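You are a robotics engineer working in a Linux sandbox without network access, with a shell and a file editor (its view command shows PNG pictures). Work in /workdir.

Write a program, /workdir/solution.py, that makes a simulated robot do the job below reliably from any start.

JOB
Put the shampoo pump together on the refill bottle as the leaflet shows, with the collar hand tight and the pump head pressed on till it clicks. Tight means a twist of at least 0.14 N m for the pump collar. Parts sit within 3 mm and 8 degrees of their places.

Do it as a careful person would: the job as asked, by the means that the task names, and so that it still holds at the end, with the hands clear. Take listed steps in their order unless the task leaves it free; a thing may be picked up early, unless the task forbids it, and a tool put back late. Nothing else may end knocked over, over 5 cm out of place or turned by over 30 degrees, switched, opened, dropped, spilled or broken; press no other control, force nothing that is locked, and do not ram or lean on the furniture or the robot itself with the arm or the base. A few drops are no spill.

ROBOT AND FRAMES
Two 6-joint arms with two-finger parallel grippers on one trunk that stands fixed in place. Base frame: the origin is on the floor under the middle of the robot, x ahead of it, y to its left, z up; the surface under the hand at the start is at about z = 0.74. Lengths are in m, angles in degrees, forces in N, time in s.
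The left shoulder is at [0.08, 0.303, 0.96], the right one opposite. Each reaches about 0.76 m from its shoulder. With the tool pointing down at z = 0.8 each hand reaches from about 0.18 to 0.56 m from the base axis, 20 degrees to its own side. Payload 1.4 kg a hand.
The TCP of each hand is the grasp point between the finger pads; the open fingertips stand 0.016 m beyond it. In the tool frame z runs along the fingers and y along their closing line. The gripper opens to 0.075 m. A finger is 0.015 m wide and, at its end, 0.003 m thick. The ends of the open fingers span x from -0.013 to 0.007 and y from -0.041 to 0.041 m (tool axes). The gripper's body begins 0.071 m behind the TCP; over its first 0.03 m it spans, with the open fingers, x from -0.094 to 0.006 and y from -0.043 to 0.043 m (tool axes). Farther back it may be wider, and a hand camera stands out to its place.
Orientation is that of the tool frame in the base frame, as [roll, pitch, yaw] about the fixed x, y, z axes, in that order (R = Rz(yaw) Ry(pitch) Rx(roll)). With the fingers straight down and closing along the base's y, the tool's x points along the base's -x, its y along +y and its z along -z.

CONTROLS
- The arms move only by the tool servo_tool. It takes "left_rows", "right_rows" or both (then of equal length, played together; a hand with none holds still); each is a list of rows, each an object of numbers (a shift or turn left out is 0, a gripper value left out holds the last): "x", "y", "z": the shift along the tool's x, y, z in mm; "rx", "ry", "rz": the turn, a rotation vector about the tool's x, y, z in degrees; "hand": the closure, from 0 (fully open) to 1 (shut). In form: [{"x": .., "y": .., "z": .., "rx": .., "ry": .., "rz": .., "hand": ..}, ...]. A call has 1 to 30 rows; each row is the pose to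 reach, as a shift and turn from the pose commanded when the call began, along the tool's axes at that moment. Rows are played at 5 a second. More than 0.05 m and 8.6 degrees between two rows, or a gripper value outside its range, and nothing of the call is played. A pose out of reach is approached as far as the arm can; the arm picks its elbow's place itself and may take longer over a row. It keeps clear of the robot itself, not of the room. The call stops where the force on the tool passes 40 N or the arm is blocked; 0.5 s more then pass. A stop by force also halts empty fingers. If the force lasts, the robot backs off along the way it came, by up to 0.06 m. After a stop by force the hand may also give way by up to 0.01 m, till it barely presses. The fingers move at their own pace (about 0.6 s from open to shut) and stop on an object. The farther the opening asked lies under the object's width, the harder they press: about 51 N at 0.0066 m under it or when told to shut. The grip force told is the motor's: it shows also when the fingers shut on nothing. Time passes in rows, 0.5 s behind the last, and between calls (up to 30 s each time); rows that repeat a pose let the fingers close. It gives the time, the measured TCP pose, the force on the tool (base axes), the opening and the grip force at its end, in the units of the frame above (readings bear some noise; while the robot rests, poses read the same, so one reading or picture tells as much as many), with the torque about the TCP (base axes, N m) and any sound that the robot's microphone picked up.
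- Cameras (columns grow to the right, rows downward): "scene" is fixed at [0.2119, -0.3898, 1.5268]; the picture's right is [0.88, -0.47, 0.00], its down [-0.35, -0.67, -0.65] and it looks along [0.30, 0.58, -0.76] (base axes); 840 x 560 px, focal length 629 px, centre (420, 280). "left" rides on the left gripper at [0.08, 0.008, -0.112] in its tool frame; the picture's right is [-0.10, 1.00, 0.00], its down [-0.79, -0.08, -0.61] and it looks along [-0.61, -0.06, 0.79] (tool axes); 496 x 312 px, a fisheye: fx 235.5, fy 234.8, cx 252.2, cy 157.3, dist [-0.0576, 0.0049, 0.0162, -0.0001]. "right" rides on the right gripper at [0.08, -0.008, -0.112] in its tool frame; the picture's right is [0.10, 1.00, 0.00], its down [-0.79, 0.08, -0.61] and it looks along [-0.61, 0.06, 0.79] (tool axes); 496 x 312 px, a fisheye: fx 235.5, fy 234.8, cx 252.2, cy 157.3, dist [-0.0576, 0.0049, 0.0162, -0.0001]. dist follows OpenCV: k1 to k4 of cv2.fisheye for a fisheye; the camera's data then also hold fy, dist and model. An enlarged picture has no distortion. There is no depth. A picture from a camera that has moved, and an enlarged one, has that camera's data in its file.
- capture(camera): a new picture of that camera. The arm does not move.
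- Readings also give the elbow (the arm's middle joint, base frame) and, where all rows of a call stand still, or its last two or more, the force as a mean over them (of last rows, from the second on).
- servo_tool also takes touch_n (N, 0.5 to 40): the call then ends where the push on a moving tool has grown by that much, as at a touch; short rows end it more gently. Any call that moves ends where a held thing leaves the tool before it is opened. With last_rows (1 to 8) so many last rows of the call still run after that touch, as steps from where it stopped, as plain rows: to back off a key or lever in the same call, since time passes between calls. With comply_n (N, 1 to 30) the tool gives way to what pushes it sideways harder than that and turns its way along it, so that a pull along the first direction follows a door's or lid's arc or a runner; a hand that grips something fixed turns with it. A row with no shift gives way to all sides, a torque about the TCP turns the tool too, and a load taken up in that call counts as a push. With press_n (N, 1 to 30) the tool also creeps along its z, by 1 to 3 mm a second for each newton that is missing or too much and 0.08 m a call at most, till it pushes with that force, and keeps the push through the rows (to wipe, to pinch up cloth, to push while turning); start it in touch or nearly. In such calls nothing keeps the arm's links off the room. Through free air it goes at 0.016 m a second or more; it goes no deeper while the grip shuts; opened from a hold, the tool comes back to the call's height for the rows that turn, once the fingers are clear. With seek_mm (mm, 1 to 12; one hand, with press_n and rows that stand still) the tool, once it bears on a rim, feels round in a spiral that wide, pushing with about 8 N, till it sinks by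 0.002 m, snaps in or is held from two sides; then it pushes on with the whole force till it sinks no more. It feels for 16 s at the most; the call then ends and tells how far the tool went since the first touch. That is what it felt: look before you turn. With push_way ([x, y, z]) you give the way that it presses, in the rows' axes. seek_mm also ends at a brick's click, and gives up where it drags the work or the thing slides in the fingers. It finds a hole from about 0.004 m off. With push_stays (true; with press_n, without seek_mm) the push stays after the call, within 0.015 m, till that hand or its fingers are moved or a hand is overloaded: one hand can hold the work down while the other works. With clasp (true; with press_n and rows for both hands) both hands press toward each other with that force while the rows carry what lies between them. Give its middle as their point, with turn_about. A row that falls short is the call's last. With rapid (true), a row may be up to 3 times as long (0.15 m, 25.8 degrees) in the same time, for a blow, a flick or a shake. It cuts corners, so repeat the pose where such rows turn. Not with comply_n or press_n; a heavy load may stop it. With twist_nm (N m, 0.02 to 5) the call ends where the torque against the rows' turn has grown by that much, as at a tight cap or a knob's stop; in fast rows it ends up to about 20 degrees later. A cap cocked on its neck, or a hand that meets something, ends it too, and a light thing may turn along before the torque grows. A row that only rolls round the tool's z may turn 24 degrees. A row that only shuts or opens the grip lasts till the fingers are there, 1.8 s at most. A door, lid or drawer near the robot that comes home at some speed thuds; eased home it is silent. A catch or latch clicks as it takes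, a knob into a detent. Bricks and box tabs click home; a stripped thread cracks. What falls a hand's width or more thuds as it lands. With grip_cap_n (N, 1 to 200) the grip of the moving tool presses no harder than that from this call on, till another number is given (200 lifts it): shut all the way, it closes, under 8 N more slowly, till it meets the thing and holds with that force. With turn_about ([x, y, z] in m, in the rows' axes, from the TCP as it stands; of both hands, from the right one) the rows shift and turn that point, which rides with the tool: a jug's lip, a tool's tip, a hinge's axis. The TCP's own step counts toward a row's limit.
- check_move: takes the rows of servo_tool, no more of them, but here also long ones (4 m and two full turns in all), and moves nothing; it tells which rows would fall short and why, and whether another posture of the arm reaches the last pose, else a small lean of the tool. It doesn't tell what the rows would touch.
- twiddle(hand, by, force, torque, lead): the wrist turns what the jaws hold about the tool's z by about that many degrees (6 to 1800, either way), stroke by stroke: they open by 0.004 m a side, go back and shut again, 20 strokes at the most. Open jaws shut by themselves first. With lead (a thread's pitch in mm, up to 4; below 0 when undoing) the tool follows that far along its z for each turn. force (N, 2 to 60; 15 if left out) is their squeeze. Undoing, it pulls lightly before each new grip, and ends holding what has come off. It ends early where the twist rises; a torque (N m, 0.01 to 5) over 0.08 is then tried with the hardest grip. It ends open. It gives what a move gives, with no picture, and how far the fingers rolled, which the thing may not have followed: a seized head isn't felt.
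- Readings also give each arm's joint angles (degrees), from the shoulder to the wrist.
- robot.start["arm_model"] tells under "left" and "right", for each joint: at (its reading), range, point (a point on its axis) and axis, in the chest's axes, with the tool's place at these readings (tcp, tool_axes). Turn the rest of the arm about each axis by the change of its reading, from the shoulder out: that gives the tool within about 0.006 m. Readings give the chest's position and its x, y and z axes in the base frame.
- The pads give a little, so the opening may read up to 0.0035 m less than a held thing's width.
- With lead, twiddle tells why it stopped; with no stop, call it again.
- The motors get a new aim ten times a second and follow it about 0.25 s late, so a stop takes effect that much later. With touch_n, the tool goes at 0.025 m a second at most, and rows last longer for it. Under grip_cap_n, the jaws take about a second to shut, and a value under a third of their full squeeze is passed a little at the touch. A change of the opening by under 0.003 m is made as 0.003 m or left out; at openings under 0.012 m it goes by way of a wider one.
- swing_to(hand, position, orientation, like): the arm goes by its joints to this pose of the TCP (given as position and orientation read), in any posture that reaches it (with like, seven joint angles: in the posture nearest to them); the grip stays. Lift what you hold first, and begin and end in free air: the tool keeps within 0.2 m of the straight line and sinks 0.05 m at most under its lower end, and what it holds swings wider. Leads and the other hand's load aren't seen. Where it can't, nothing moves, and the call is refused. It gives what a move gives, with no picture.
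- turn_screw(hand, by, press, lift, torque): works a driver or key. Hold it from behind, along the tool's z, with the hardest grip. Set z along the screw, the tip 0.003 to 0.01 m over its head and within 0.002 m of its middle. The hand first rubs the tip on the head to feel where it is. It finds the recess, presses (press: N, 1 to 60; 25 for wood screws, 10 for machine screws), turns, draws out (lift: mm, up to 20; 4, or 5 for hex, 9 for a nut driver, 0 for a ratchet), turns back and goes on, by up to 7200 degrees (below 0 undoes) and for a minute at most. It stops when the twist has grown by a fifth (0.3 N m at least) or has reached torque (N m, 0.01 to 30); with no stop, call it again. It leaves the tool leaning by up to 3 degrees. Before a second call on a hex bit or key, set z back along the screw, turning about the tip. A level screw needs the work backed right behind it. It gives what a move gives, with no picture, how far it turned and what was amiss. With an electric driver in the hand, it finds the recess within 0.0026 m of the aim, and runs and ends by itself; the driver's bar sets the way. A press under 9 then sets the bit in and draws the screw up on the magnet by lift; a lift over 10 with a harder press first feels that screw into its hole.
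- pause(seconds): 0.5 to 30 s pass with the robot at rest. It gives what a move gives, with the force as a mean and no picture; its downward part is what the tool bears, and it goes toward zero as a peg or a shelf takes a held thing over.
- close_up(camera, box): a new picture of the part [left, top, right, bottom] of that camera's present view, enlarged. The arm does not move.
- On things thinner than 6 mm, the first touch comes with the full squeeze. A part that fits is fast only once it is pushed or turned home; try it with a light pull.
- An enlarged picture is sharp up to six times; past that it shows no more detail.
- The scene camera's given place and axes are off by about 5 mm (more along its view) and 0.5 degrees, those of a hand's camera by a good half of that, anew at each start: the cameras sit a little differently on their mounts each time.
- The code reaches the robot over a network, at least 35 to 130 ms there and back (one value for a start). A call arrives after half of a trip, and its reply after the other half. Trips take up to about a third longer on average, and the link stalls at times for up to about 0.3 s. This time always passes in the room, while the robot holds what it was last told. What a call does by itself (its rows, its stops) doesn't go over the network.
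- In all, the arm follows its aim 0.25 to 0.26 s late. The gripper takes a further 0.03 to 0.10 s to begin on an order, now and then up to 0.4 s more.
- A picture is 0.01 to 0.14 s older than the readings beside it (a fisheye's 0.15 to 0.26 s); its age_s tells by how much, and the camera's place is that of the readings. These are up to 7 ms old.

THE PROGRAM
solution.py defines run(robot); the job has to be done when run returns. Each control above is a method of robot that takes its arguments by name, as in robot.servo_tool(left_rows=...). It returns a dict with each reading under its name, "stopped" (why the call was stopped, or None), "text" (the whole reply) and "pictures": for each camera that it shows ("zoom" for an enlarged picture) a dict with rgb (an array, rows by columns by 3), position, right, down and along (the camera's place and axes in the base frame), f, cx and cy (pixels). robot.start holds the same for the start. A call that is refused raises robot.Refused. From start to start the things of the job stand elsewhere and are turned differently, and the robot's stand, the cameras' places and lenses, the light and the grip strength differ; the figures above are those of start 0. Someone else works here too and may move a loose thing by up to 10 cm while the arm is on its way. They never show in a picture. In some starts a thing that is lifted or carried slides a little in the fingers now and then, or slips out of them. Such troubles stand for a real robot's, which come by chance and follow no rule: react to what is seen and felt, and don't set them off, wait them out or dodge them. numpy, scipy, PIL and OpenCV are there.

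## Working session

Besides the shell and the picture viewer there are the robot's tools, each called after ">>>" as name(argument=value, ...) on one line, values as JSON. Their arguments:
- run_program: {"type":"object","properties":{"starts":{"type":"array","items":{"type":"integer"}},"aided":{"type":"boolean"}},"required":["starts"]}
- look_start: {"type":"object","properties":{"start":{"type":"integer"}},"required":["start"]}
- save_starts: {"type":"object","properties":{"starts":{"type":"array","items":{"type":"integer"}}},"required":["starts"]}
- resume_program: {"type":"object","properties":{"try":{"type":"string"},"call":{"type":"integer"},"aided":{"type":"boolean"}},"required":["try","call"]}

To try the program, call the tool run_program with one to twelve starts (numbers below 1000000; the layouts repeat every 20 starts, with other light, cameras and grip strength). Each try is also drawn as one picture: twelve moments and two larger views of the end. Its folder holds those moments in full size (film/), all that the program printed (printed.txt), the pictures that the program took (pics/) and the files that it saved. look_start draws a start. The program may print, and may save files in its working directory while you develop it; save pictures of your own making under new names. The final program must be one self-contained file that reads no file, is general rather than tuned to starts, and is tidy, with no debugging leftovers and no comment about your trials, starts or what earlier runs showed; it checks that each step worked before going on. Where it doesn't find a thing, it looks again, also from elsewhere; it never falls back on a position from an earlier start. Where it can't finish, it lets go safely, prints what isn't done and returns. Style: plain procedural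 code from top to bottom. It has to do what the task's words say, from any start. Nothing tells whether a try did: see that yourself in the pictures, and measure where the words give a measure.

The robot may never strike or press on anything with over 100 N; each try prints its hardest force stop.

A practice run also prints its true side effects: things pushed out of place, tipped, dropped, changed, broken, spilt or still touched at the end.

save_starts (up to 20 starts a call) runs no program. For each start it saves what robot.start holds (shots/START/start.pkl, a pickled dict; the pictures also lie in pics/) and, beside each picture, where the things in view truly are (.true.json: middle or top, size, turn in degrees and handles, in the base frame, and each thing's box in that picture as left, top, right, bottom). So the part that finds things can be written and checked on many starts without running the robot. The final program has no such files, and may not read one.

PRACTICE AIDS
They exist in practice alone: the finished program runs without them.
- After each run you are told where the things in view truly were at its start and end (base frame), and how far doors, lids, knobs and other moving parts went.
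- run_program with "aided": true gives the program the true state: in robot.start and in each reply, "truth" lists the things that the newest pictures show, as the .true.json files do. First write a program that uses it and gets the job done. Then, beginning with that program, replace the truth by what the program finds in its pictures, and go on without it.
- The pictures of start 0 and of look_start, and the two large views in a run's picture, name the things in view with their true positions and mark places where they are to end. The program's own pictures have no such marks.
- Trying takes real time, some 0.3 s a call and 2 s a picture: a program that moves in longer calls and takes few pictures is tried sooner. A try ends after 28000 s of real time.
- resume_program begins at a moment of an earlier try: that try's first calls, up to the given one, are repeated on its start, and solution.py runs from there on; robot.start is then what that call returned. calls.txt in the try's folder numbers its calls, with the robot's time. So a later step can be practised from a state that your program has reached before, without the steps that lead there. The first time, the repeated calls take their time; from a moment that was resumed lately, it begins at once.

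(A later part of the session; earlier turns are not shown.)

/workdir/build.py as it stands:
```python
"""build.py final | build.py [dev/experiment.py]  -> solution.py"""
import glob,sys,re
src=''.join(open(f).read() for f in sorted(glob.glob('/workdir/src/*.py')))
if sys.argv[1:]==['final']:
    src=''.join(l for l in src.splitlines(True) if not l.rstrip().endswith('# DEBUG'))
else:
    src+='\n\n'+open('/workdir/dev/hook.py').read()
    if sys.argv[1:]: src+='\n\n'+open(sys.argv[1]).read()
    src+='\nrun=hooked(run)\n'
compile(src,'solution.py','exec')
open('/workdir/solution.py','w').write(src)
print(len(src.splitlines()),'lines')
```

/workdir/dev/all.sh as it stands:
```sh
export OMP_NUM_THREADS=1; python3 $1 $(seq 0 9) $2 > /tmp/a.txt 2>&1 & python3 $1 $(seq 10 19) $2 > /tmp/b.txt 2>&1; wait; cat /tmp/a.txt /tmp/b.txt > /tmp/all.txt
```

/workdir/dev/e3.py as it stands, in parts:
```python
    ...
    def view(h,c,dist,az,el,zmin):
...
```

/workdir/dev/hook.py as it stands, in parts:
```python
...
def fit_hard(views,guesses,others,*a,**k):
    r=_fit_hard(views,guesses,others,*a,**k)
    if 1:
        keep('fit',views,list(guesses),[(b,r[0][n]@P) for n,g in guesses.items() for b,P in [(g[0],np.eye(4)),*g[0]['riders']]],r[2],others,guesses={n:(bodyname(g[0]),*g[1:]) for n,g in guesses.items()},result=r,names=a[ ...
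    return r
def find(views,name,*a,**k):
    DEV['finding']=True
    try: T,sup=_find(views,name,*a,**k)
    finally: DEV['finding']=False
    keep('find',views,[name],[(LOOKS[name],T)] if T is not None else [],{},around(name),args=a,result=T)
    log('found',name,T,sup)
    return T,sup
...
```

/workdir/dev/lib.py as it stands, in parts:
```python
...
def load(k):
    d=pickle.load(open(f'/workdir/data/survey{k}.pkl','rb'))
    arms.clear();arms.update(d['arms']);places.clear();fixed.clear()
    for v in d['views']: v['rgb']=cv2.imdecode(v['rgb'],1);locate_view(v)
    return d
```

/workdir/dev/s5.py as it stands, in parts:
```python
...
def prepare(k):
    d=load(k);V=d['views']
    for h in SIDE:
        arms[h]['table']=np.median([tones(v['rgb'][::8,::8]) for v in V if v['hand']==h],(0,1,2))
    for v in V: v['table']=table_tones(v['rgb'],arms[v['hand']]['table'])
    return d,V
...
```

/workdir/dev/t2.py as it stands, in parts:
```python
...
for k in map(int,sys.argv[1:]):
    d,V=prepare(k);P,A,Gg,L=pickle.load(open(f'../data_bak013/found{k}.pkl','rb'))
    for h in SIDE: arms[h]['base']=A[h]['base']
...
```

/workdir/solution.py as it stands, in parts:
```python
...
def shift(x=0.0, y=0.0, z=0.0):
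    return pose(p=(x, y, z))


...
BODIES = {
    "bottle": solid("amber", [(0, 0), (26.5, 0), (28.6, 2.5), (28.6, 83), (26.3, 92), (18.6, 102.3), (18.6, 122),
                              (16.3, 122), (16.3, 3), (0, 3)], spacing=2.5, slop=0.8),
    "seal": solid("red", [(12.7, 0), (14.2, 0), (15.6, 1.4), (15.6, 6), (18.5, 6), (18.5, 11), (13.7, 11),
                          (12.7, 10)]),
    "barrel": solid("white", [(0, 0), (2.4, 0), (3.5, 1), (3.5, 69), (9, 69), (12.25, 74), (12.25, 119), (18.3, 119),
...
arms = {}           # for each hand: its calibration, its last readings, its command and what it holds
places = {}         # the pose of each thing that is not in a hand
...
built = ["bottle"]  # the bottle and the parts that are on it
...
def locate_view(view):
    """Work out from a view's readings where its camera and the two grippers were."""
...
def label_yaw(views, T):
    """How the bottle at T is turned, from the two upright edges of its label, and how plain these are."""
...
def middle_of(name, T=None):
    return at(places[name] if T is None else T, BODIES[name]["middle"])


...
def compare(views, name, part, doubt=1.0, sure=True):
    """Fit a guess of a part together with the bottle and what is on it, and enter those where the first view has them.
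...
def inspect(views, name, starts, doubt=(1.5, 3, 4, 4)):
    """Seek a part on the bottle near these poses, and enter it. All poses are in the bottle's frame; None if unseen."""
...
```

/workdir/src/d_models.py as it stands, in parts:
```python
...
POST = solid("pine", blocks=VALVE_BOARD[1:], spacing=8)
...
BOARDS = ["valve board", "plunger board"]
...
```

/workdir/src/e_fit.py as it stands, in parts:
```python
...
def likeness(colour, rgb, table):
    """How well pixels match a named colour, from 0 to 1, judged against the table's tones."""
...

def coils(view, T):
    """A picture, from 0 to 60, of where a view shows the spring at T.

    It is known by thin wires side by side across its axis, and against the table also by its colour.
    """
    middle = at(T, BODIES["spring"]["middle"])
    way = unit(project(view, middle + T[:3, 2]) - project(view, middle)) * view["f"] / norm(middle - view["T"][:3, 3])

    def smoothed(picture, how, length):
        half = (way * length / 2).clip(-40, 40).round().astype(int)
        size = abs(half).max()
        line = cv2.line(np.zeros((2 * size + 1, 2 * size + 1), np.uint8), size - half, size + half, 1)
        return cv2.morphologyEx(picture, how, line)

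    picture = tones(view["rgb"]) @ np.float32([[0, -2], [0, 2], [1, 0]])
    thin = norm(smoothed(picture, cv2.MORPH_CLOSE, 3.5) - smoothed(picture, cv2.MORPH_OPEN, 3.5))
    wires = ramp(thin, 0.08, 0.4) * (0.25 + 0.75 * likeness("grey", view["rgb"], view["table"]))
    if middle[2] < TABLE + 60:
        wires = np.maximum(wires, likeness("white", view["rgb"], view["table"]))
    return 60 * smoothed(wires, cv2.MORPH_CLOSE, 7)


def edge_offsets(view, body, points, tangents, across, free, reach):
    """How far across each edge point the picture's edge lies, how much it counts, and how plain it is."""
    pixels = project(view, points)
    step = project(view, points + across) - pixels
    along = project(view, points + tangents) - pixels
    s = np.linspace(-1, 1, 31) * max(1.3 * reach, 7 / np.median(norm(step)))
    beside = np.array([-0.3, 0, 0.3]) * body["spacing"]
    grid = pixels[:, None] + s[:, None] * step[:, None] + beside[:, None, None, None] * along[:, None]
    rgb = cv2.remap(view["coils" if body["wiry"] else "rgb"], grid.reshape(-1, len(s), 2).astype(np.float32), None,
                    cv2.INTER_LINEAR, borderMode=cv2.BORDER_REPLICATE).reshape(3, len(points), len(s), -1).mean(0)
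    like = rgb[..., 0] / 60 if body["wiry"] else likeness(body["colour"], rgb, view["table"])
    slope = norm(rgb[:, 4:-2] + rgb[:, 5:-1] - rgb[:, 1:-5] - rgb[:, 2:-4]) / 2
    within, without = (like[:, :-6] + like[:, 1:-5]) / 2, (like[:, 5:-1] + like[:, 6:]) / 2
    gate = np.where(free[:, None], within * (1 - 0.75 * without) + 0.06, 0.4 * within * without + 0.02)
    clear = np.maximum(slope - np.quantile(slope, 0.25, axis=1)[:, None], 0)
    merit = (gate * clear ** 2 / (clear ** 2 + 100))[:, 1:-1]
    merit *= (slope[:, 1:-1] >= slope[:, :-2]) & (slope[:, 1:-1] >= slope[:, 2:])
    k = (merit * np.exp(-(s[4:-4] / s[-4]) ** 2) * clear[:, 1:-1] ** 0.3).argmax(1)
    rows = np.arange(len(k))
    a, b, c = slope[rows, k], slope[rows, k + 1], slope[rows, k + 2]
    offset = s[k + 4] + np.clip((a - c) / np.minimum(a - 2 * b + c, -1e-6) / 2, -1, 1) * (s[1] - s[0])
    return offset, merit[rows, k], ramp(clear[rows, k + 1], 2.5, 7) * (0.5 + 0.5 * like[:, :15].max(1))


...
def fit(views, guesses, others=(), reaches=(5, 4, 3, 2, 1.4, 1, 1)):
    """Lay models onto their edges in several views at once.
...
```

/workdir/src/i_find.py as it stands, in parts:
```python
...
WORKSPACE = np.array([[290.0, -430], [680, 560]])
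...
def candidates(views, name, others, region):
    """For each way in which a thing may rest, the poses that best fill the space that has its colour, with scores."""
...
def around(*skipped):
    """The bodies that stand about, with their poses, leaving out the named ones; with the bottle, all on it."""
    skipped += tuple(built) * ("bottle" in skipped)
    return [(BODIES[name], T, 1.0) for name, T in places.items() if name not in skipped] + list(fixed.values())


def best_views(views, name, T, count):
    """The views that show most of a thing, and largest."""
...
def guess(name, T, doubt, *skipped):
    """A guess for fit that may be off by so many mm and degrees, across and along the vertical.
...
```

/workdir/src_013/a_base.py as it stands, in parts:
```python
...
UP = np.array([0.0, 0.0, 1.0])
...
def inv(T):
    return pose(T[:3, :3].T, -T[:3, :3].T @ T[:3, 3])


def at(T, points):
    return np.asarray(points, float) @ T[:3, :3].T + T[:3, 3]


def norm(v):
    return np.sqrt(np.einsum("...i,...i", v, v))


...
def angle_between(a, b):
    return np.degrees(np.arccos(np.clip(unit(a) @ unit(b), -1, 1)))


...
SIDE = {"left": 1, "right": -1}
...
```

>>> run_program(starts=[20,21,22,23,24,25,27,28,29,31,33,36], aided=true)

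```text
start 20: the program ran to its end; ended at 95 s after 87 calls; force stops 0; side effects: none; picture: runs/014_start20/film.png
truly, at the start (base frame, m): refill bottle middle [0.518, 0.146, 0.801], turned -103.0 degrees; neck seal middle [0.496, 0.26, 0.753], turned 87.0 degrees; pump barrel middle [0.58, 0.337, 0.759], turned -163.0 degrees; valve ball middle [0.468, 0.438, 0.746], turned -165.0 degrees; pump spring middle [0.511, 0.335, 0.763], turned 21.0 degrees; piston middle [0.471, -0.007, 0.773], turned -134.0 degrees; pump collar middle [0.505, -0.138, 0.766], turned 87.0 degrees; pump head middle [0.441, -0.161, 0.752], turned -112.0 degrees; valve board middle [0.515, 0.32, 0.78], turned -90.0 degrees; plunger board middle [0.523, -0.073, 0.748], turned -103.0 degrees
truly, at the end (base frame, m): refill bottle middle [0.518, 0.146, 0.801], turned -103.0 degrees; neck seal middle [0.496, 0.26, 0.753], turned 87.0 degrees; pump barrel middle [0.58, 0.337, 0.759], turned -163.0 degrees; valve ball middle [0.468, 0.438, 0.746], turned -165.0 degrees; pump spring middle [0.511, 0.335, 0.763], turned 21.0 degrees; piston middle [0.471, -0.007, 0.773], turned -134.0 degrees; pump collar middle [0.505, -0.138, 0.766], turned 87.0 degrees; pump head middle [0.441, -0.161, 0.752], turned -112.0 degrees; valve board middle [0.515, 0.32, 0.78], turned -90.0 degrees; plunger board middle [0.523, -0.073, 0.748], turned -103.0 degrees; shampoo pump leaflet middle [0.764, 0.02, 0.873], turned -96.0 degrees
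^^^^^^^^^^^^^^^^^^^^^^^^^^^^^^^^^^^^^^^^^^^^^^^^^^^^^^^^^^^^^^^^^^^^^^^^^^^^^^^^^^^^^^^^^^^^^^^^^^^^^^^^^^^^^^^^^^^^^^^^^^^^^^^^^^^^^^^^^^^^
TypeError: keep() got multiple values for argument 'names'

start 21: the program ran to its end; ended at 95 s after 87 calls; force stops 0; side effects: none; picture: runs/014_start21/film.png
truly, at the start (base frame, m): refill bottle middle [0.527, -0.008, 0.801], turned -68.0 degrees; neck seal middle [0.577, 0.255, 0.75], turned 115.0 degrees; pump barrel middle [0.447, 0.221, 0.761], turned -29.0 degrees; valve ball middle [0.463, 0.32, 0.746], turned -110.0 degrees; pump spring middle [0.508, 0.236, 0.763], turned -7.0 degrees; piston middle [0.568, -0.323, 0.748], turned -176.0 degrees; pump collar middle [0.568, -0.221, 0.766], turned 81.0 degrees; pump head middle [0.528, -0.148, 0.76], turned -36.0 degrees; plunger board middle [0.525, -0.202, 0.748], turned -94.0 degrees
truly, at the end (base frame, m): refill bottle middle [0.527, -0.008, 0.801], turned -68.0 degrees; neck seal middle [0.577, 0.255, 0.75], turned 115.0 degrees; pump barrel middle [0.447, 0.221, 0.761], turned -29.0 degrees; pump spring middle [0.508, 0.236, 0.763], turned -7.0 degrees; piston middle [0.568, -0.323, 0.748], turned -176.0 degrees; pump collar middle [0.568, -0.221, 0.766], turned 81.0 degrees; pump head middle [0.528, -0.148, 0.76], turned -36.0 degrees; valve board middle [0.513, 0.159, 0.78], turned -85.0 degrees; plunger board middle [0.525, -0.202, 0.748], turned -94.0 degrees; shampoo pump leaflet middle [0.784, 0.026, 0.873], turned -93.0 degrees
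^^^^^^^^^^^^^^^^^^^^^^^^^^^^^^^^^^^^^^^^^^^^^^^^^^^^^^^^^^^^^^^^^^^^^^^^^^^^^^^^^^^^^^^^^^^^^^^^^^^^^^^^^^^^^^^^^^^^^^^^^^^^^^^^^^^^^^^^^^^^
TypeError: keep() got multiple values for argument 'names'

start 22: the program ran to its end; ended at 94 s after 87 calls; force stops 0; side effects: none; picture: runs/014_start22/film.png
truly, at the start (base frame, m): refill bottle middle [0.51, 0.134, 0.801], turned -100.0 degrees; neck seal middle [0.563, 0.378, 0.753], turned -23.0 degrees; pump barrel middle [0.474, 0.208, 0.751], turned 80.0 degrees; valve ball middle [0.429, 0.33, 0.746], turned -141.0 degrees; pump spring middle [0.515, 0.364, 0.763], turned -13.0 degrees; piston middle [0.437, -0.017, 0.773], turned -1.0 degrees; pump collar middle [0.594, -0.086, 0.764], turned -118.0 degrees; pump head middle [0.463, -0.119, 0.76], turned 115.0 degrees; valve board middle [0.515, 0.32, 0.78], turned -90.0 degrees
truly, at the end (base frame, m): refill bottle middle [0.51, 0.134, 0.801], turned -100.0 degrees; neck seal middle [0.563, 0.378, 0.753], turned -23.0 degrees; pump barrel middle [0.474, 0.208, 0.751], turned 80.0 degrees; valve ball middle [0.429, 0.33, 0.746], turned -141.0 degrees; pump spring middle [0.515, 0.364, 0.763], turned -13.0 degrees; piston middle [0.437, -0.017, 0.773], turned -1.0 degrees; pump collar middle [0.594, -0.086, 0.764], turned -118.0 degrees; pump head middle [0.463, -0.119, 0.76], turned 115.0 degrees; valve board middle [0.515, 0.32, 0.78], turned -90.0 degrees; plunger board middle [0.51, -0.07, 0.748], turned -89.0 degrees; shampoo pump leaflet middle [0.774, 0.233, 0.873], turned -83.0 degrees
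^^^^^^^^^^^^^^^^^^^^^^^^^^^^^^^^^^^^^^^^^^^^^^^^^^^^^^^^^^^^^^^^^^^^^^^^^^^^^^^^^^^^^^^^^^^^^^^^^^^^^^^^^^^^^^^^^^^^^^^^^^^^^^^^^^^^^^^^^^^^
TypeError: keep() got multiple values for argument 'names'

start 23: the program ran to its end; ended at 97 s after 87 calls; force stops 0; side effects: none; picture: runs/014_start23/film.png
truly, at the start (base frame, m): refill bottle middle [0.508, 0.17, 0.801], turned -77.0 degrees; neck seal middle [0.443, 0.34, 0.753], turned -94.0 degrees; pump barrel middle [0.59, 0.421, 0.755], turned 64.0 degrees; valve ball middle [0.482, 0.495, 0.746], turned 47.0 degrees; pump spring middle [0.542, 0.472, 0.749], turned -1.0 degrees; piston middle [0.57, -0.026, 0.773], turned 110.0 degrees; pump collar middle [0.491, -0.059, 0.766], turned -10.0 degrees; pump head middle [0.459, 0.044, 0.76], turned -26.0 degrees; valve board middle [0.515, 0.37, 0.78], turned -90.0 degrees
truly, at the end (base frame, m): refill bottle middle [0.508, 0.17, 0.801], turned -77.0 degrees; neck seal middle [0.443, 0.34, 0.753], turned -94.0 degrees; pump barrel middle [0.59, 0.421, 0.755], turned 64.0 degrees; valve ball middle [0.482, 0.495, 0.746], turned 47.0 degrees; pump spring middle [0.542, 0.472, 0.749], turned -1.0 degrees; piston middle [0.57, -0.026, 0.773], turned 110.0 degrees; pump collar middle [0.491, -0.059, 0.766], turned -10.0 degrees; pump head middle [0.459, 0.044, 0.76], turned -26.0 degrees; plunger board middle [0.515, -0.005, 0.748], turned -90.0 degrees; valve board middle [0.515, 0.37, 0.78], turned -90.0 degrees; shampoo pump leaflet middle [0.768, 0.118, 0.873], turned -84.0 degrees
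^^^^^^^^^^^^^^^^^^^^^^^^^^^^^^^^^^^^^^^^^^^^^^^^^^^^^^^^^^^^^^^^^^^^^^^^^^^^^^^^^^^^^^^^^^^^^^^^^^^^^^^^^^^^^^^^^^^^^^^^^^^^^^^^^^^^^^^^^^^^
TypeError: keep() got multiple values for argument 'names'

start 24: the program ran to its end; ended at 96 s after 87 calls; force stops 0; side effects: none; picture: runs/014_start24/film.png
truly, at the start (base frame, m): refill bottle middle [0.522, 0.06, 0.801], turned -95.0 degrees; neck seal middle [0.512, 0.2, 0.753], turned 0.0 degrees; pump barrel middle [0.627, 0.23, 0.751], turned -38.0 degrees; valve ball middle [0.48, 0.295, 0.754], turned 83.0 degrees; pump spring middle [0.428, 0.222, 0.755], turned -15.0 degrees; piston middle [0.573, -0.097, 0.773], turned -84.0 degrees; pump collar middle [0.464, -0.197, 0.763], turned 166.0 degrees; pump head middle [0.495, -0.133, 0.76], turned -170.0 degrees; valve board middle [0.515, 0.27, 0.78], turned -90.0 degrees; plunger board middle [0.518, -0.102, 0.748], turned -90.0 degrees
truly, at the end (base frame, m): refill bottle middle [0.522, 0.06, 0.801], turned -95.0 degrees; neck seal middle [0.512, 0.2, 0.753], turned 0.0 degrees; pump barrel middle [0.627, 0.23, 0.751], turned -38.0 degrees; valve ball middle [0.48, 0.295, 0.754], turned 83.0 degrees; pump spring middle [0.428, 0.222, 0.755], turned -15.0 degrees; piston middle [0.573, -0.097, 0.773], turned -84.0 degrees; pump collar middle [0.464, -0.197, 0.763], turned 166.0 degrees; pump head middle [0.495, -0.133, 0.76], turned -170.0 degrees; plunger board middle [0.518, -0.102, 0.748], turned -90.0 degrees; valve board middle [0.515, 0.27, 0.78], turned -90.0 degrees; shampoo pump leaflet middle [0.763, 0.178, 0.873], turned -91.0 degrees
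^^^^^^^^^^^^^^^^^^^^^^^^^^^^^^^^^^^^^^^^^^^^^^^^^^^^^^^^^^^^^^^^^^^^^^^^^^^^^^^^^^^^^^^^^^^^^^^^^^^^^^^^^^^^^^^^^^^^^^^^^^^^^^^^^^^^^^^^^^^^
TypeError: keep() got multiple values for argument 'names'

start 25: the program ran to its end; ended at 96 s after 87 calls; force stops 0; side effects: none; picture: runs/014_start25/film.png
truly, at the start (base frame, m): refill bottle middle [0.541, 0.098, 0.801], turned -77.0 degrees; neck seal middle [0.443, 0.235, 0.753], turned -134.0 degrees; pump barrel middle [0.539, 0.262, 0.759], turned -89.0 degrees; valve ball middle [0.457, 0.4, 0.746], turned 128.0 degrees; pump spring middle [0.586, 0.356, 0.763], turned 53.0 degrees; piston middle [0.451, -0.04, 0.773], turned 3.0 degrees; pump collar middle [0.529, -0.19, 0.766], turned -126.0 degrees; pump head middle [0.523, -0.059, 0.76], turned 118.0 degrees; valve board middle [0.518, 0.283, 0.78], turned -90.0 degrees; plunger board middle [0.509, -0.121, 0.748], turned -99.0 degrees
truly, at the end (base frame, m): refill bottle middle [0.541, 0.098, 0.801], turned -77.0 degrees; neck seal middle [0.443, 0.235, 0.753], turned -134.0 degrees; pump barrel middle [0.539, 0.262, 0.759], turned -89.0 degrees; valve ball middle [0.457, 0.4, 0.746], turned 128.0 degrees; pump spring middle [0.586, 0.356, 0.763], turned 53.0 degrees; piston middle [0.451, -0.04, 0.773], turned 3.0 degrees; pump collar middle [0.529, -0.19, 0.766], turned -126.0 degrees; pump head middle [0.523, -0.059, 0.76], turned 118.0 degrees; shampoo pump leaflet middle [0.74, 0.058, 0.873], turned -93.0 degrees; valve board middle [0.518, 0.283, 0.78], turned -90.0 degrees; plunger board middle [0.509, -0.121, 0.748], turned -99.0 degrees
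^^^^^^^^^^^^^^^^^^^^^^^^^^^^^^^^^^^^^^^^^^^^^^^^^^^^^^^^^^^^^^^^^^^^^^^^^^^^^^^^^^^^^^^^^^^^^^^^^^^^^^^^^^^^^^^^^^^^^^^^^^^^^^^^^^^^^^^^^^^^
TypeError: keep() got multiple values for argument 'names'

start 27: the program ran to its end; ended at 99 s after 87 calls; force stops 0; side effects: none; picture: runs/014_start27/film.png
truly, at the start (base frame, m): refill bottle middle [0.501, 0.165, 0.801], turned -109.0 degrees; neck seal middle [0.43, 0.286, 0.75], turned 168.0 degrees; pump barrel middle [0.536, 0.4, 0.76], turned 75.0 degrees; valve ball middle [0.367, 0.339, 0.746], turned -40.0 degrees; pump spring middle [0.605, 0.318, 0.749], turned -78.0 degrees; piston middle [0.453, -0.094, 0.773], turned -104.0 degrees; pump collar middle [0.511, -0.113, 0.766], turned 111.0 degrees; pump head middle [0.591, 0.004, 0.76], turned 161.0 degrees; valve board middle [0.512, 0.313, 0.78], turned -87.0 degrees
truly, at the end (base frame, m): refill bottle middle [0.501, 0.165, 0.801], turned -109.0 degrees; neck seal middle [0.43, 0.286, 0.75], turned 168.0 degrees; pump barrel middle [0.536, 0.4, 0.76], turned 75.0 degrees; valve ball middle [0.367, 0.339, 0.746], turned -40.0 degrees; pump spring middle [0.605, 0.318, 0.749], turned -78.0 degrees; piston middle [0.453, -0.094, 0.773], turned -104.0 degrees; pump collar middle [0.511, -0.113, 0.766], turned 111.0 degrees; pump head middle [0.591, 0.004, 0.76], turned 161.0 degrees; valve board middle [0.512, 0.313, 0.78], turned -87.0 degrees; plunger board middle [0.523, -0.044, 0.748], turned -94.0 degrees; shampoo pump leaflet middle [0.775, 0.172, 0.873], turned -82.0 degrees
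^^^^^^^^^^^^^^^^^^^^^^^^^^^^^^^^^^^^^^^^^^^^^^^^^^^^^^^^^^^^^^^^^^^^^^^^^^^^^^^^^^^^^^^^^^^^^^^^^^^^^^^^^^^^^^^^^^^^^^^^^^^^^^^^^^^^^^^^^^^^
TypeError: keep() got multiple values for argument 'names'

start 28: the program ran to its end; ended at 99 s after 87 calls; force stops 0; side effects: none; picture: runs/014_start28/film.png
truly, at the start (base frame, m): refill bottle middle [0.516, 0.117, 0.801], turned -96.0 degrees; neck seal middle [0.437, 0.197, 0.746], turned 12.0 degrees; pump barrel middle [0.519, 0.259, 0.759], turned -58.0 degrees; pump spring middle [0.468, 0.276, 0.757], turned -115.0 degrees; piston middle [0.439, -0.15, 0.773], turned -86.0 degrees; pump collar middle [0.572, -0.034, 0.763], turned 179.0 degrees; pump head middle [0.489, -0.193, 0.76], turned -71.0 degrees; valve board middle [0.533, 0.263, 0.78], turned -95.0 degrees; plunger board middle [0.506, -0.11, 0.748], turned -86.0 degrees
truly, at the end (base frame, m): refill bottle middle [0.516, 0.117, 0.801], turned -96.0 degrees; neck seal middle [0.437, 0.197, 0.746], turned 12.0 degrees; pump barrel middle [0.519, 0.259, 0.759], turned -58.0 degrees; pump spring middle [0.468, 0.276, 0.757], turned -115.0 degrees; piston middle [0.439, -0.15, 0.773], turned -86.0 degrees; pump collar middle [0.572, -0.034, 0.763], turned 179.0 degrees; pump head middle [0.489, -0.193, 0.76], turned -71.0 degrees; valve board middle [0.533, 0.263, 0.78], turned -95.0 degrees; shampoo pump leaflet middle [0.764, 0.016, 0.873], turned -98.0 degrees; plunger board middle [0.506, -0.11, 0.748], turned -86.0 degrees
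^^^^^^^^^^^^^^^^^^^^^^^^^^^^^^^^^^^^^^^^^^^^^^^^^^^^^^^^^^^^^^^^^^^^^^^^^^^^^^^^^^^^^^^^^^^^^^^^^^^^^^^^^^^^^^^^^^^^^^^^^^^^^^^^^^^^^^^^^^^^
TypeError: keep() got multiple values for argument 'names'

start 29: the program ran to its end; ended at 94 s after 87 calls; force stops 0; side effects: none; picture: runs/014_start29/film.png
truly, at the start (base frame, m): refill bottle middle [0.527, -0.042, 0.801], turned -100.0 degrees; neck seal middle [0.537, 0.243, 0.753], turned -133.0 degrees; pump barrel middle [0.495, 0.106, 0.759], turned -152.0 degrees; valve ball middle [0.41, 0.322, 0.746], turned -83.0 degrees; pump spring middle [0.594, 0.258, 0.763], turned -109.0 degrees; piston middle [0.473, -0.282, 0.773], turned -152.0 degrees; pump collar middle [0.571, -0.272, 0.764], turned 81.0 degrees; pump head middle [0.452, -0.131, 0.76], turned 158.0 degrees; plunger board middle [0.501, -0.199, 0.748], turned -82.0 degrees
truly, at the end (base frame, m): refill bottle middle [0.527, -0.042, 0.801], turned -100.0 degrees; neck seal middle [0.537, 0.243, 0.753], turned -133.0 degrees; pump barrel middle [0.495, 0.106, 0.759], turned -152.0 degrees; valve ball middle [0.41, 0.322, 0.746], turned -83.0 degrees; pump spring middle [0.594, 0.258, 0.763], turned -109.0 degrees; piston middle [0.473, -0.282, 0.773], turned -152.0 degrees; pump collar middle [0.571, -0.272, 0.764], turned 81.0 degrees; pump head middle [0.452, -0.131, 0.76], turned 158.0 degrees; plunger board middle [0.501, -0.199, 0.748], turned -82.0 degrees; shampoo pump leaflet middle [0.756, -0.152, 0.873], turned -80.0 degrees; valve board middle [0.537, 0.18, 0.78], turned -84.0 degrees
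^^^^^^^^^^^^^^^^^^^^^^^^^^^^^^^^^^^^^^^^^^^^^^^^^^^^^^^^^^^^^^^^^^^^^^^^^^^^^^^^^^^^^^^^^^^^^^^^^^^^^^^^^^^^^^^^^^^^^^^^^^^^^^^^^^^^^^^^^^^^
TypeError: keep() got multiple values for argument 'names'

start 31: the program ran to its end; ended at 101 s after 87 calls; force stops 0; side effects: none; picture: runs/014_start31/film.png
truly, at the start (base frame, m): refill bottle middle [0.518, -0.011, 0.801], turned -87.0 degrees; neck seal middle [0.494, 0.141, 0.753], turned -107.0 degrees; pump barrel middle [0.545, 0.238, 0.759], turned -68.0 degrees; pump spring middle [0.442, 0.097, 0.763], turned -74.0 degrees; piston middle [0.471, -0.274, 0.748], turned 174.0 degrees; pump collar middle [0.529, -0.187, 0.766], turned 100.0 degrees; pump head middle [0.58, -0.321, 0.752], turned -150.0 degrees
truly, at the end (base frame, m): refill bottle middle [0.518, -0.011, 0.801], turned -87.0 degrees; neck seal middle [0.494, 0.141, 0.753], turned -107.0 degrees; pump barrel middle [0.545, 0.238, 0.759], turned -68.0 degrees; valve ball middle [0.432, 0.314, 0.746], turned 45.0 degrees; pump spring middle [0.442, 0.097, 0.763], turned -74.0 degrees; piston middle [0.471, -0.274, 0.748], turned 174.0 degrees; pump collar middle [0.529, -0.187, 0.766], turned 100.0 degrees; pump head middle [0.58, -0.321, 0.752], turned -150.0 degrees; plunger board middle [0.512, -0.161, 0.748], turned -96.0 degrees; valve board middle [0.515, 0.17, 0.78], turned -90.0 degrees; shampoo pump leaflet middle [0.789, 0.06, 0.873], turned -91.0 degrees
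^^^^^^^^^^^^^^^^^^^^^^^^^^^^^^^^^^^^^^^^^^^^^^^^^^^^^^^^^^^^^^^^^^^^^^^^^^^^^^^^^^^^^^^^^^^^^^^^^^^^^^^^^^^^^^^^^^^^^^^^^^^^^^^^^^^^^^^^^^^^
TypeError: keep() got multiple values for argument 'names'

start 33: the program ran to its end; ended at 98 s after 87 calls; force stops 0; side effects: none; picture: runs/014_start33/film.png
truly, at the start (base frame, m): refill bottle middle [0.516, 0.012, 0.801], turned -75.0 degrees; neck seal middle [0.562, 0.268, 0.745], turned -91.0 degrees; pump barrel middle [0.541, 0.055, 0.751], turned 99.0 degrees; valve ball middle [0.5, 0.173, 0.754], turned 147.0 degrees; pump spring middle [0.465, 0.141, 0.763], turned -58.0 degrees; piston middle [0.465, -0.294, 0.773], turned -48.0 degrees; pump collar middle [0.596, -0.194, 0.763], turned -72.0 degrees; pump head middle [0.477, -0.182, 0.76], turned -51.0 degrees; plunger board middle [0.505, -0.236, 0.748], turned -96.0 degrees
truly, at the end (base frame, m): refill bottle middle [0.516, 0.012, 0.801], turned -75.0 degrees; neck seal middle [0.562, 0.268, 0.745], turned -91.0 degrees; pump barrel middle [0.541, 0.055, 0.751], turned 99.0 degrees; valve ball middle [0.5, 0.173, 0.754], turned 147.0 degrees; pump spring middle [0.465, 0.141, 0.763], turned -58.0 degrees; piston middle [0.465, -0.294, 0.773], turned -48.0 degrees; pump collar middle [0.596, -0.194, 0.763], turned -72.0 degrees; pump head middle [0.477, -0.182, 0.76], turned -51.0 degrees; valve board middle [0.514, 0.157, 0.78], turned -96.0 degrees; shampoo pump leaflet middle [0.768, -0.121, 0.873], turned -83.0 degrees; plunger board middle [0.505, -0.236, 0.748], turned -96.0 degrees
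^^^^^^^^^^^^^^^^^^^^^^^^^^^^^^^^^^^^^^^^^^^^^^^^^^^^^^^^^^^^^^^^^^^^^^^^^^^^^^^^^^^^^^^^^^^^^^^^^^^^^^^^^^^^^^^^^^^^^^^^^^^^^^^^^^^^^^^^^^^^
TypeError: keep() got multiple values for argument 'names'

start 36: the program ran to its end; ended at 96 s after 87 calls; force stops 0; side effects: none; picture: runs/014_start36/film.png
truly, at the start (base frame, m): refill bottle middle [0.532, 0.034, 0.801], turned -83.0 degrees; neck seal middle [0.426, 0.204, 0.745], turned -90.0 degrees; pump barrel middle [0.564, 0.291, 0.759], turned -38.0 degrees; valve ball middle [0.495, 0.334, 0.746], turned 122.0 degrees; pump spring middle [0.494, 0.14, 0.763], turned -104.0 degrees; piston middle [0.451, -0.23, 0.773], turned 40.0 degrees; pump collar middle [0.548, -0.249, 0.763], turned -14.0 degrees; pump head middle [0.479, -0.098, 0.76], turned -102.0 degrees; plunger board middle [0.515, -0.155, 0.748], turned -90.0 degrees
truly, at the end (base frame, m): refill bottle middle [0.532, 0.034, 0.801], turned -83.0 degrees; neck seal middle [0.426, 0.204, 0.745], turned -90.0 degrees; pump barrel middle [0.564, 0.291, 0.759], turned -38.0 degrees; valve ball middle [0.495, 0.334, 0.746], turned 122.0 degrees; pump spring middle [0.494, 0.14, 0.763], turned -104.0 degrees; piston middle [0.451, -0.23, 0.773], turned 40.0 degrees; pump collar middle [0.548, -0.249, 0.763], turned -14.0 degrees; pump head middle [0.479, -0.098, 0.76], turned -102.0 degrees; valve board middle [0.528, 0.207, 0.78], turned -86.0 degrees; shampoo pump leaflet middle [0.753, 0.084, 0.873], turned -86.0 degrees; plunger board middle [0.515, -0.155, 0.748], turned -90.0 degrees
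^^^^^^^^^^^^^^^^^^^^^^^^^^^^^^^^^^^^^^^^^^^^^^^^^^^^^^^^^^^^^^^^^^^^^^^^^^^^^^^^^^^^^^^^^^^^^^^^^^^^^^^^^^^^^^^^^^^^^^^^^^^^^^^^^^^^^^^^^^^^
TypeError: keep() got multiple values for argument 'names'
```

```bash
cd /workdir && sed -i 's/result=r,names=a\[0\])/result=r,sought=a[0])/' dev/hook.py && python3 build.py && mkdir -p /tmp/t_start0 && cd /tmp/t_start0 && cat > /workdir/dev/t5.py <<'EOF'
import glob
exec(compile(open('/workdir/solution.py').read(),'solution.py','exec'))
f=glob.glob('/workdir/runs/013_start11/ov/0383*.pkl')[0]
d=pickle.load(open(f,'rb'));arms.update(d['arms']);places.update(d['places']);built[:]=d['built']
for v in d['views']: v['rgb']=cv2.imdecode(v['rgb'],1);locate_view(v)
b,T,frame,doubt=d['guesses']['collar']
print(compare(d['views'],'collar',(BODIES['collar'],T,frame,doubt)))
print(inspect(d['views'],'piston',[shift(z=125)]))
print(find(d['views'],'bottle',middle_of('bottle')[:2]+[[-90],[90]]))
print(label_yaw(d['views'],places['bottle']))
EOF
python3 /workdir/dev/t5.py; cat log.txt; ls ov; grep -h "survey errors\|level" /workdir/runs/014_*/log.txt | sed 's/\[ */[/g; s/  */ /g' | cut -c1-420
```

```text
2290 lines
(array([[ -0.98,  -0.2 ,   0.  , 380.93],
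       [  0.2 ,  -0.98,  -0.01,  -0.65],
       [  0.01,  -0.01,   1.  , 891.18],
       [  0.  ,   0.  ,   0.  ,   1.  ]]), 0.788152747827468)
None
(array([[ -0.38,  -0.93,   0.  , 383.14],
       [  0.93,  -0.38,  -0.  ,  -3.41],
       [  0.  ,   0.  ,   1.  , 738.07],
       [  0.  ,   0.  ,   0.  ,   1.  ]]), 0.27208324025459807)
(90.0, 0.0)
0 0s compare collar {bottle: 0.79, piston: 0.80, collar: 0.79} [-0.88  0.58 -0.23 -0.01  0.   -0.  ] [ 0.34  0.12  0.    0.13 -0.26  0.  ] [-0.19  0.21  0.12  0.57  0.22 -0.37] cam [1.2  1.21 0.14]
0 0s compare piston {bottle: 0.59, piston: 0.09} [-0.26  0.05  0.33 -0.    0.01 -0.  ] [ 0.53  0.22 -0.01  0.36 -0.71  0.  ] cam [0.76 1.56 0.38]
0 0s inspect piston 0.09 <[  0.3  -0.7 124.7] z[-0.01  0.01  1.  ] y0>
0 0s   candidate bottle <[388.7  -2.5 737. ] z[0. 0. 1.] y112> 0.14 <[383.1  -3.4 738.1] z[ 0. -0.  1.] y112> 0.27
0 0s found bottle <[383.1  -3.4 738.1] z[ 0. -0.  1.] y112> 0.27
0000_find_bottle.jpg
0000_find_bottle.pkl
0000_fit_bottle_piston.jpg
0000_fit_bottle_piston.pkl
0000_fit_bottle_piston_collar.jpg
0000_fit_bottle_piston_collar.pkl
82 52s level [1.24 -0.24 -0.21] {bottle: -0.04, collar: -0.01, piston: 0.23, seal: 1.25, barrel: -0.37, head: -1.94, spring: 0.13, ball: -0.05}
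82 52s survey errors {valve board: [2.79 -0.37 -0. ], plunger board: [0.44 -0.81 -0. ], bottle: [-1.08 0.07 0.05], collar: [-0.29 -0.33 -0.16], piston: [-0.49 -1.13 0.26], seal: [-1.05 -0.29 1.79], barrel: [-0.6 0.23 -0.06], head: [0.68 -0.35 -0.97], spring: [0.12 0.42 0.29], ball: [-0.52 2.57 0.07]} unsure set()
82 52s level [5.09 -0.14 -0.06] {bottle: -1.10, collar: -0.27, piston: 1.28, seal: -2.00, barrel: -0.65, head: -1.22, spring: -0.88, ball: 1.52}
82 52s survey errors {valve board: [1.23 -1.37 -0. ], plunger board: [1.22 1.04 -0. ], bottle: [0.02 -0.9 -0.83], collar: [-1.18 -0.18 -0.08], piston: [-1.14 0.97 1.1 ], seal: [-0.36 0.23 -1.86], barrel: [0.13 -1.28 0.06], head: [0.9 1.83 -1.16], spring: [-0.15 -1.18 -0.87], ball: [-0.66 0.84 1.64]} unsure {'ball'}
82 51s level [2.39 -0.17 -0.09] {bottle: 0.13, collar: -0.28, piston: 0.98, seal: 0.06, barrel: -0.81, head: -0.16, spring: -0.07, ball: 0.13}
82 51s survey errors {valve board: [3.64 -0.03 -0. ], plunger board: [1.64 0.95 -0. ], bottle: [-1.26 -0.07 0.32], collar: [-1.03 -1.09 0.38], piston: [-0.46 -0.9 1.04], seal: [-1.24 -0.17 0.63], barrel: [-1.18 -0.86 -0. ], head: [0.87 0.28 0.85], spring: [-0.58 -0.11 0.02], ball: [-0.4 1.99 0.25]} unsure {'spring', 'ball'}
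82 55s level [4.9 -0.34 -0.13] {bottle: -0.03, collar: -0.41, piston: -0.17, seal: -0.24, barrel: -2.83, head: 0.33, ball: 0.31}
82 55s survey errors {valve board: [1.91 0.47 -0. ], plunger board: [0.36 -1.1 -0. ], bottle: [0.03 0.66 0.21], collar: [-1.05 -1. -0.38], piston: [-0.76 -0.03 -0.07], seal: [0.54 0.5 0.37], barrel: [0.19 0.69 -1.99], head: [0.93 0.36 0.82], ball: [-2.15 -0.56 0.43]} unsure {'spring'}
82 54s level [-1.36 0.03 0.15] {bottle: -1.05, collar: 0.76, piston: 0.43, seal: 0.32, head: -1.11, spring: -0.42, ball: 1.75}
82 54s survey errors {valve board: [1.7 0.19 -0. ], plunger board: [1.59 0.27 -0. ], bottle: [0.63 -0.74 -0.87], collar: [-0.36 -0.16 0.53], piston: [-1.5 -1.19 0.49], seal: [-1.16 0.61 0.85], head: [0.19 0.34 0.42], spring: [0.32 -1. -0.31], ball: [-1.4 1.7 1.87]} unsure {'ball', 'barrel'}
82 54s level [4.14 -0.24 -0.54] {bottle: -0.78, collar: -0.06, piston: -0.35, seal: 0.61, barrel: -0.13, head: 0.31, spring: -0.57, ball: 0.22}
82 54s survey errors {valve board: [1.81 -0.47 -0. ], plunger board: [2.21 0.94 -0. ], bottle: [-0.88 -0.16 -0.65], collar: [-0.42 -0.07 -0.16], piston: [-0.21 -0.86 -0.3 ], seal: [-1.79 -0.49 1.13], barrel: [-2.74 -0.71 0.17], head: [-1.34 -0.01 1.11], spring: [6.24 2.36 -10.74], ball: [-2.87 -0.53 0.35]} unsure {'ball', 'spring'}
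82 56s level [2.11 -0.08 -0.47] {bottle: -0.40, collar: 0.16, piston: 0.02, seal: 1.05, barrel: -1.66, head: -0.19, ball: 0.18}
82 56s survey errors {valve board: [2.67 -0.72 -0. ], plunger board: [0.48 -0.56 -0. ], bottle: [-0.94 -0.49 -0.23], collar: [0.12 0.36 -0.02], piston: [0.4 -0.02 0.04], seal: [-1.43 0.31 1.57], barrel: [-0.64 0.16 0.95], head: [-0.46 0.18 0.38], ball: [-0.19 0.79 0.31]} unsure {'spring'}
82 55s level [0. -0.23 -0.44] {bottle: -1.10, collar: -0.06, piston: 0.70, seal: 0.35, barrel: -0.10, head: -0.42, ball: 0.09}
82 55s survey errors {valve board: [2.29 -0.78 -0. ], plunger board: [0.94 2.56 -0. ], bottle: [-0.4 -1.17 -0.98], collar: [-1.13 0.34 1.19], piston: [-0.32 0.05 0.72], seal: [-0.5 -0.96 0.87], barrel: [-0.75 -0.46 0.73], head: [0.29 1.16 -0.09], ball: [-0.42 -0.74 0.22]} unsure {'spring'}
82 51s level [1.15 -0.24 -0.37] {bottle: -0.62, collar: -0.92, piston: 1.77, seal: 0.48, barrel: -1.06, head: 0.20, spring: -3.92, ball: 0.14}
82 51s survey errors {valve board: [2.37 -0.35 -0. ], plunger board: [1.75 1.27 -0. ], bottle: [-0.13 -0.09 -0.44], collar: [-1. 0.99 1.53], piston: [-0.44 0.13 1.8 ], seal: [-1.3 -0.4 1.02], barrel: [-0.33 -0.48 -0.7 ], head: [-0.05 0.33 0.94], spring: [-1.15 -1.22 -4.42], ball: [0.27 -0.19 0.26]} unsure {'ball', 'spring'}
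82 55s level [0.12 -0.12 -0.24] {bottle: -0.47, collar: -0.02, piston: 0.65, seal: 0.72, barrel: 0.07, head: -1.82, spring: -0.02, ball: -0.06}
82 55s survey errors {valve board: [2.35 -1.31 -0. ], plunger board: [0.98 1.31 -0. ], bottle: [-0.16 -0.99 -0.41], collar: [-0.77 -0.28 -0.21], piston: [-1.21 -0.18 0.53], seal: [-0.65 -0.27 1.27], barrel: [-1.28 -0.4 0.57], head: [0.78 1.48 -1.88], spring: [0.11 0.15 0.13], ball: [-0.16 0.5 0.06]} unsure set()
82 54s level [5.56 -0.11 -0.33] {bottle: -2.11, collar: -1.98, piston: 0.27, seal: -0.60, barrel: -1.42, head: -0.57, spring: 0.16, ball: 2.27}
82 54s survey errors {valve board: [2.37 -1.63 -0. ], plunger board: [0.83 0.95 -0. ], bottle: [0.33 -0.42 -1.86], collar: [-1.81 -1.41 -1.18], piston: [0.18 0.3 0.39], seal: [-1.24 1. 0.12], barrel: [0.2 0.03 -0.62], head: [0.54 1.1 0.17], spring: [-0.82 0.65 0.29], ball: [-0.57 -0.56 2.39]} unsure {'ball'}
82 52s level [-1.46 0.16 -0.38] {bottle: -1.36, collar: 0.17, piston: 0.32, seal: 0.01, barrel: -0.65, head: -0.61, spring: 0.48, ball: 0.83}
82 52s survey errors {valve board: [3.01 -0.89 -0. ], plunger board: [2.15 1.7 -0. ], bottle: [-0.16 -0.18 -1.26], collar: [-0.89 1.68 0.07], piston: [-0.51 0.9 0.35], seal: [-0.48 -1.27 0.59], barrel: [-0.34 -0.61 -0.11], head: [-1.07 0.7 0.25], spring: [-0.67 -1.44 0.42], ball: [-1.06 -0.59 0.96]} unsure set()
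```

```bash
cd /workdir/dev && cat > t6.py <<'EOF'
from s5 import *
import lib
src=open('../src/e_fit.py').read();src=src[src.index('def coils'):src.index('def edge_offsets')]
variants={'now':src,'grey':src.replace('np.maximum(wires, likeness("white"','np.maximum(wires, likeness("grey"'),
'white':src.replace('np.maximum(wires, likeness("white", view["rgb"], view["table"]))','likeness("white", view["rgb"], view["table"])'),
'dil':src.replace('return 60 * smoothed(wires, cv2.MORPH_CLOSE, 7)','return 60*smoothed(smoothed(wires, cv2.MORPH_CLOSE, 7),cv2.MORPH_DILATE,2)'),
'blur':src.replace('return 60 * smoothed(wires, cv2.MORPH_CLOSE, 7)','return 60*cv2.GaussianBlur(smoothed(wires, cv2.MORPH_CLOSE, 7),(0,0),.4*norm(way))')}
for k in map(int,sys.argv[1:]):
    d,V=prepare(k);P,A,Gg,L=pickle.load(open(f'../data_bak013/found{k}.pkl','rb'))
    for h in SIDE: arms[h]['base']=A[h]['base']
    for v in V: locate_view(v)
    places.update(P);T=places.pop('spring');c=np.array(d['truth']['pump spring']['centre'])*1e3
    C=candidates(V,'spring',around('spring',*BOARDS)+[(POST,places[BOARDS[0]],1)],WORKSPACE);out=[]
    for n,s in variants.items():
        exec(s,lib.__dict__);R=[]
        for T,score in C:
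            p,sup,_=fit(best_views(V,'spring',T,8),{'spring':guess('spring',T,(4,3,12,12))},around('spring'));R.append((sup['spring']**2*score,sup['spring'],p['spring']))
        _,sup,T=max(R,key=lambda r:r[0])
        out.append('%s %.2f e%.1f t%.0f'%(n,sup,norm(at(inv(Gg),middle_of('spring',T))-c),angle_between(T[:3,2],UP)))
    print(k,' | '.join(out),'true',d['truth']['pump spring']['tilt'],flush=True)
EOF
time bash all.sh t6.py; cat /tmp/all.txt
```

```text
0 now 0.37 e520.6 t91 | grey 0.37 e520.5 t93 | white 0.37 e520.6 t91 | dil 0.36 e521.2 t92 | blur 0.37 e520.6 t91 true 0
1 now 0.77 e0.9 t1 | grey 0.77 e0.9 t1 | white 0.77 e0.9 t1 | dil 0.79 e3.1 t1 | blur 0.76 e0.9 t1 true 0
2 now 0.49 e160.6 t25 | grey 0.47 e160.6 t25 | white 0.49 e160.6 t25 | dil 0.48 e160.6 t25 | blur 0.49 e160.6 t25 true 0
3 now 0.41 e205.2 t91 | grey 0.41 e205.2 t91 | white 0.41 e205.2 t91 | dil 0.39 e205.1 t94 | blur 0.41 e205.2 t91 true 90
4 now 0.38 e337.7 t94 | grey 0.38 e337.7 t94 | white 0.38 e337.7 t94 | dil 0.37 e338.2 t94 | blur 0.38 e337.7 t94 true 0
5 now 0.17 e189.4 t28 | grey 0.17 e189.4 t29 | white 0.16 e189.9 t30 | dil 0.15 e189.9 t27 | blur 0.17 e189.4 t28 true 0
6 now 0.38 e310.4 t89 | grey 0.38 e310.4 t89 | white 0.38 e310.4 t89 | dil 0.37 e311.3 t88 | blur 0.38 e310.4 t89 true 0
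7 now 0.44 e64.2 t97 | grey 0.44 e64.2 t97 | white 0.44 e64.2 t97 | dil 0.42 e66.0 t97 | blur 0.44 e64.2 t97 true 90
8 now 0.36 e280.2 t91 | grey 0.36 e280.2 t91 | white 0.36 e280.2 t91 | dil 0.36 e279.7 t90 | blur 0.36 e280.2 t91 true 90
9 now 0.37 e480.7 t91 | grey 0.37 e480.7 t90 | white 0.37 e480.7 t91 | dil 0.38 e481.8 t91 | blur 0.37 e480.7 t91 true 0
10 now 0.39 e510.9 t88 | grey 0.38 e510.9 t87 | white 0.39 e510.9 t88 | dil 0.37 e511.5 t87 | blur 0.39 e510.9 t88 true 0
11 now 0.81 e0.5 t1 | grey 0.81 e0.5 t1 | white 0.81 e0.5 t1 | dil 0.79 e0.3 t3 | blur 0.81 e0.5 t1 true 0
12 now 0.42 e579.4 t98 | grey 0.43 e579.4 t98 | white 0.42 e579.4 t98 | dil 0.45 e579.6 t97 | blur 0.42 e579.4 t98 true 0
13 now 0.36 e436.8 t90 | grey 0.36 e436.8 t90 | white 0.36 e436.9 t90 | dil 0.36 e437.6 t90 | blur 0.36 e436.8 t90 true 0
14 now 0.74 e1.2 t2 | grey 0.74 e1.2 t2 | white 0.74 e1.2 t2 | dil 0.78 e4.3 t0 | blur 0.73 e1.3 t2 true 0
15 now 0.30 e492.3 t90 | grey 0.30 e460.5 t91 | white 0.30 e492.2 t90 | dil 0.31 e460.3 t89 | blur 0.30 e492.2 t90 true 0
16 now 0.39 e316.8 t85 | grey 0.39 e316.6 t84 | white 0.39 e316.8 t85 | dil 0.38 e317.5 t85 | blur 0.39 e316.8 t85 true 0
17 now 0.37 e271.4 t94 | grey 0.37 e271.4 t94 | white 0.37 e271.4 t94 | dil 0.37 e271.8 t95 | blur 0.37 e271.4 t94 true 0
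18 now 0.37 e224.4 t92 | grey 0.37 e224.4 t92 | white 0.37 e224.4 t92 | dil 0.37 e224.3 t93 | blur 0.37 e224.4 t92 true 0
19 now 0.36 e104.4 t88 | grey 0.36 e104.4 t88 | white 0.36 e104.4 t88 | dil 0.36 e103.7 t88 | blur 0.36 e104.4 t88 true 0
real	2m9.697s
user	4m3.383s
sys	0m3.740s
```

```bash
cd /workdir/dev && sed -i "s/    places.update(P);T=/    fixed['leaflet']=(solid('white',blocks=L[0]['pieces'],spacing=50),*L[1:]);places.update(P);T=/" t6.py && time bash all.sh t6.py; cat /tmp/all.txt
```

```text
0 now 0.72 e0.6 t0 | grey 0.72 e0.6 t0 | white 0.71 e0.6 t0 | dil 0.76 e1.7 t1 | blur 0.71 e0.6 t0 true 0
1 now 0.74 e0.8 t1 | grey 0.74 e0.8 t1 | white 0.75 e0.8 t1 | dil 0.78 e3.0 t1 | blur 0.75 e0.8 t1 true 0
2 now 0.62 e0.6 t2 | grey 0.62 e0.6 t2 | white 0.62 e0.6 t2 | dil 0.68 e2.1 t2 | blur 0.62 e0.7 t1 true 0
3 now 0.42 e2.7 t77 | grey 0.41 e2.7 t77 | white 0.42 e8.0 t40 | dil 0.43 e1.1 t77 | blur 0.42 e2.7 t77 true 90
4 now 0.78 e1.9 t2 | grey 0.78 e1.9 t2 | white 0.78 e1.9 t2 | dil 0.78 e2.7 t1 | blur 0.78 e1.9 t2 true 0
5 now 0.56 e0.5 t1 | grey 0.56 e0.5 t2 | white 0.57 e0.5 t2 | dil 0.58 e2.1 t1 | blur 0.56 e0.5 t2 true 0
6 now 0.49 e7.4 t4 | grey 0.50 e7.4 t4 | white 0.50 e7.2 t4 | dil 0.56 e4.6 t3 | blur 0.50 e7.4 t4 true 0
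7 now 0.47 e6.7 t81 | grey 0.48 e6.7 t81 | white 0.46 e6.7 t81 | dil 0.46 e6.0 t82 | blur 0.48 e6.7 t81 true 90
8 now 0.39 e1.0 t89 | grey 0.44 e1.4 t92 | white 0.39 e1.0 t89 | dil 0.40 e2.0 t97 | blur 0.39 e1.0 t89 true 90
9 now 0.67 e3.6 t1 | grey 0.67 e3.6 t1 | white 0.67 e3.7 t1 | dil 0.69 e1.7 t2 | blur 0.67 e3.6 t2 true 0
10 now 0.64 e1.0 t2 | grey 0.64 e1.0 t2 | white 0.64 e1.0 t2 | dil 0.68 e3.0 t1 | blur 0.64 e1.1 t2 true 0
11 now 0.81 e0.5 t1 | grey 0.81 e0.5 t1 | white 0.81 e0.5 t1 | dil 0.80 e0.8 t4 | blur 0.81 e0.5 t1 true 0
12 now 0.56 e0.7 t2 | grey 0.56 e0.7 t2 | white 0.57 e0.7 t3 | dil 0.60 e1.5 t2 | blur 0.57 e0.7 t3 true 0
13 now 0.71 e1.7 t2 | grey 0.71 e1.7 t2 | white 0.71 e1.7 t2 | dil 0.75 e1.0 t4 | blur 0.72 e1.7 t2 true 0
14 now 0.72 e1.6 t3 | grey 0.72 e1.6 t3 | white 0.72 e1.6 t3 | dil 0.73 e4.6 t1 | blur 0.72 e1.6 t3 true 0
15 now 0.67 e0.4 t1 | grey 0.67 e0.4 t1 | white 0.67 e0.4 t1 | dil 0.71 e2.0 t1 | blur 0.66 e0.4 t1 true 0
16 now 0.75 e2.7 t1 | grey 0.75 e2.7 t1 | white 0.75 e2.7 t1 | dil 0.72 e3.5 t3 | blur 0.75 e2.7 t1 true 0
17 now 0.85 e1.9 t1 | grey 0.85 e1.9 t1 | white 0.85 e1.9 t1 | dil 0.79 e2.7 t2 | blur 0.85 e1.9 t1 true 0
18 now 0.74 e0.1 t2 | grey 0.74 e0.1 t2 | white 0.74 e0.1 t2 | dil 0.73 e0.7 t2 | blur 0.73 e0.1 t2 true 0
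19 now 0.81 e1.4 t1 | grey 0.81 e1.4 t1 | white 0.81 e1.4 t1 | dil 0.82 e3.3 t2 | blur 0.81 e1.4 t1 true 0
real	1m33.968s
user	2m33.561s
sys	0m3.540s
```

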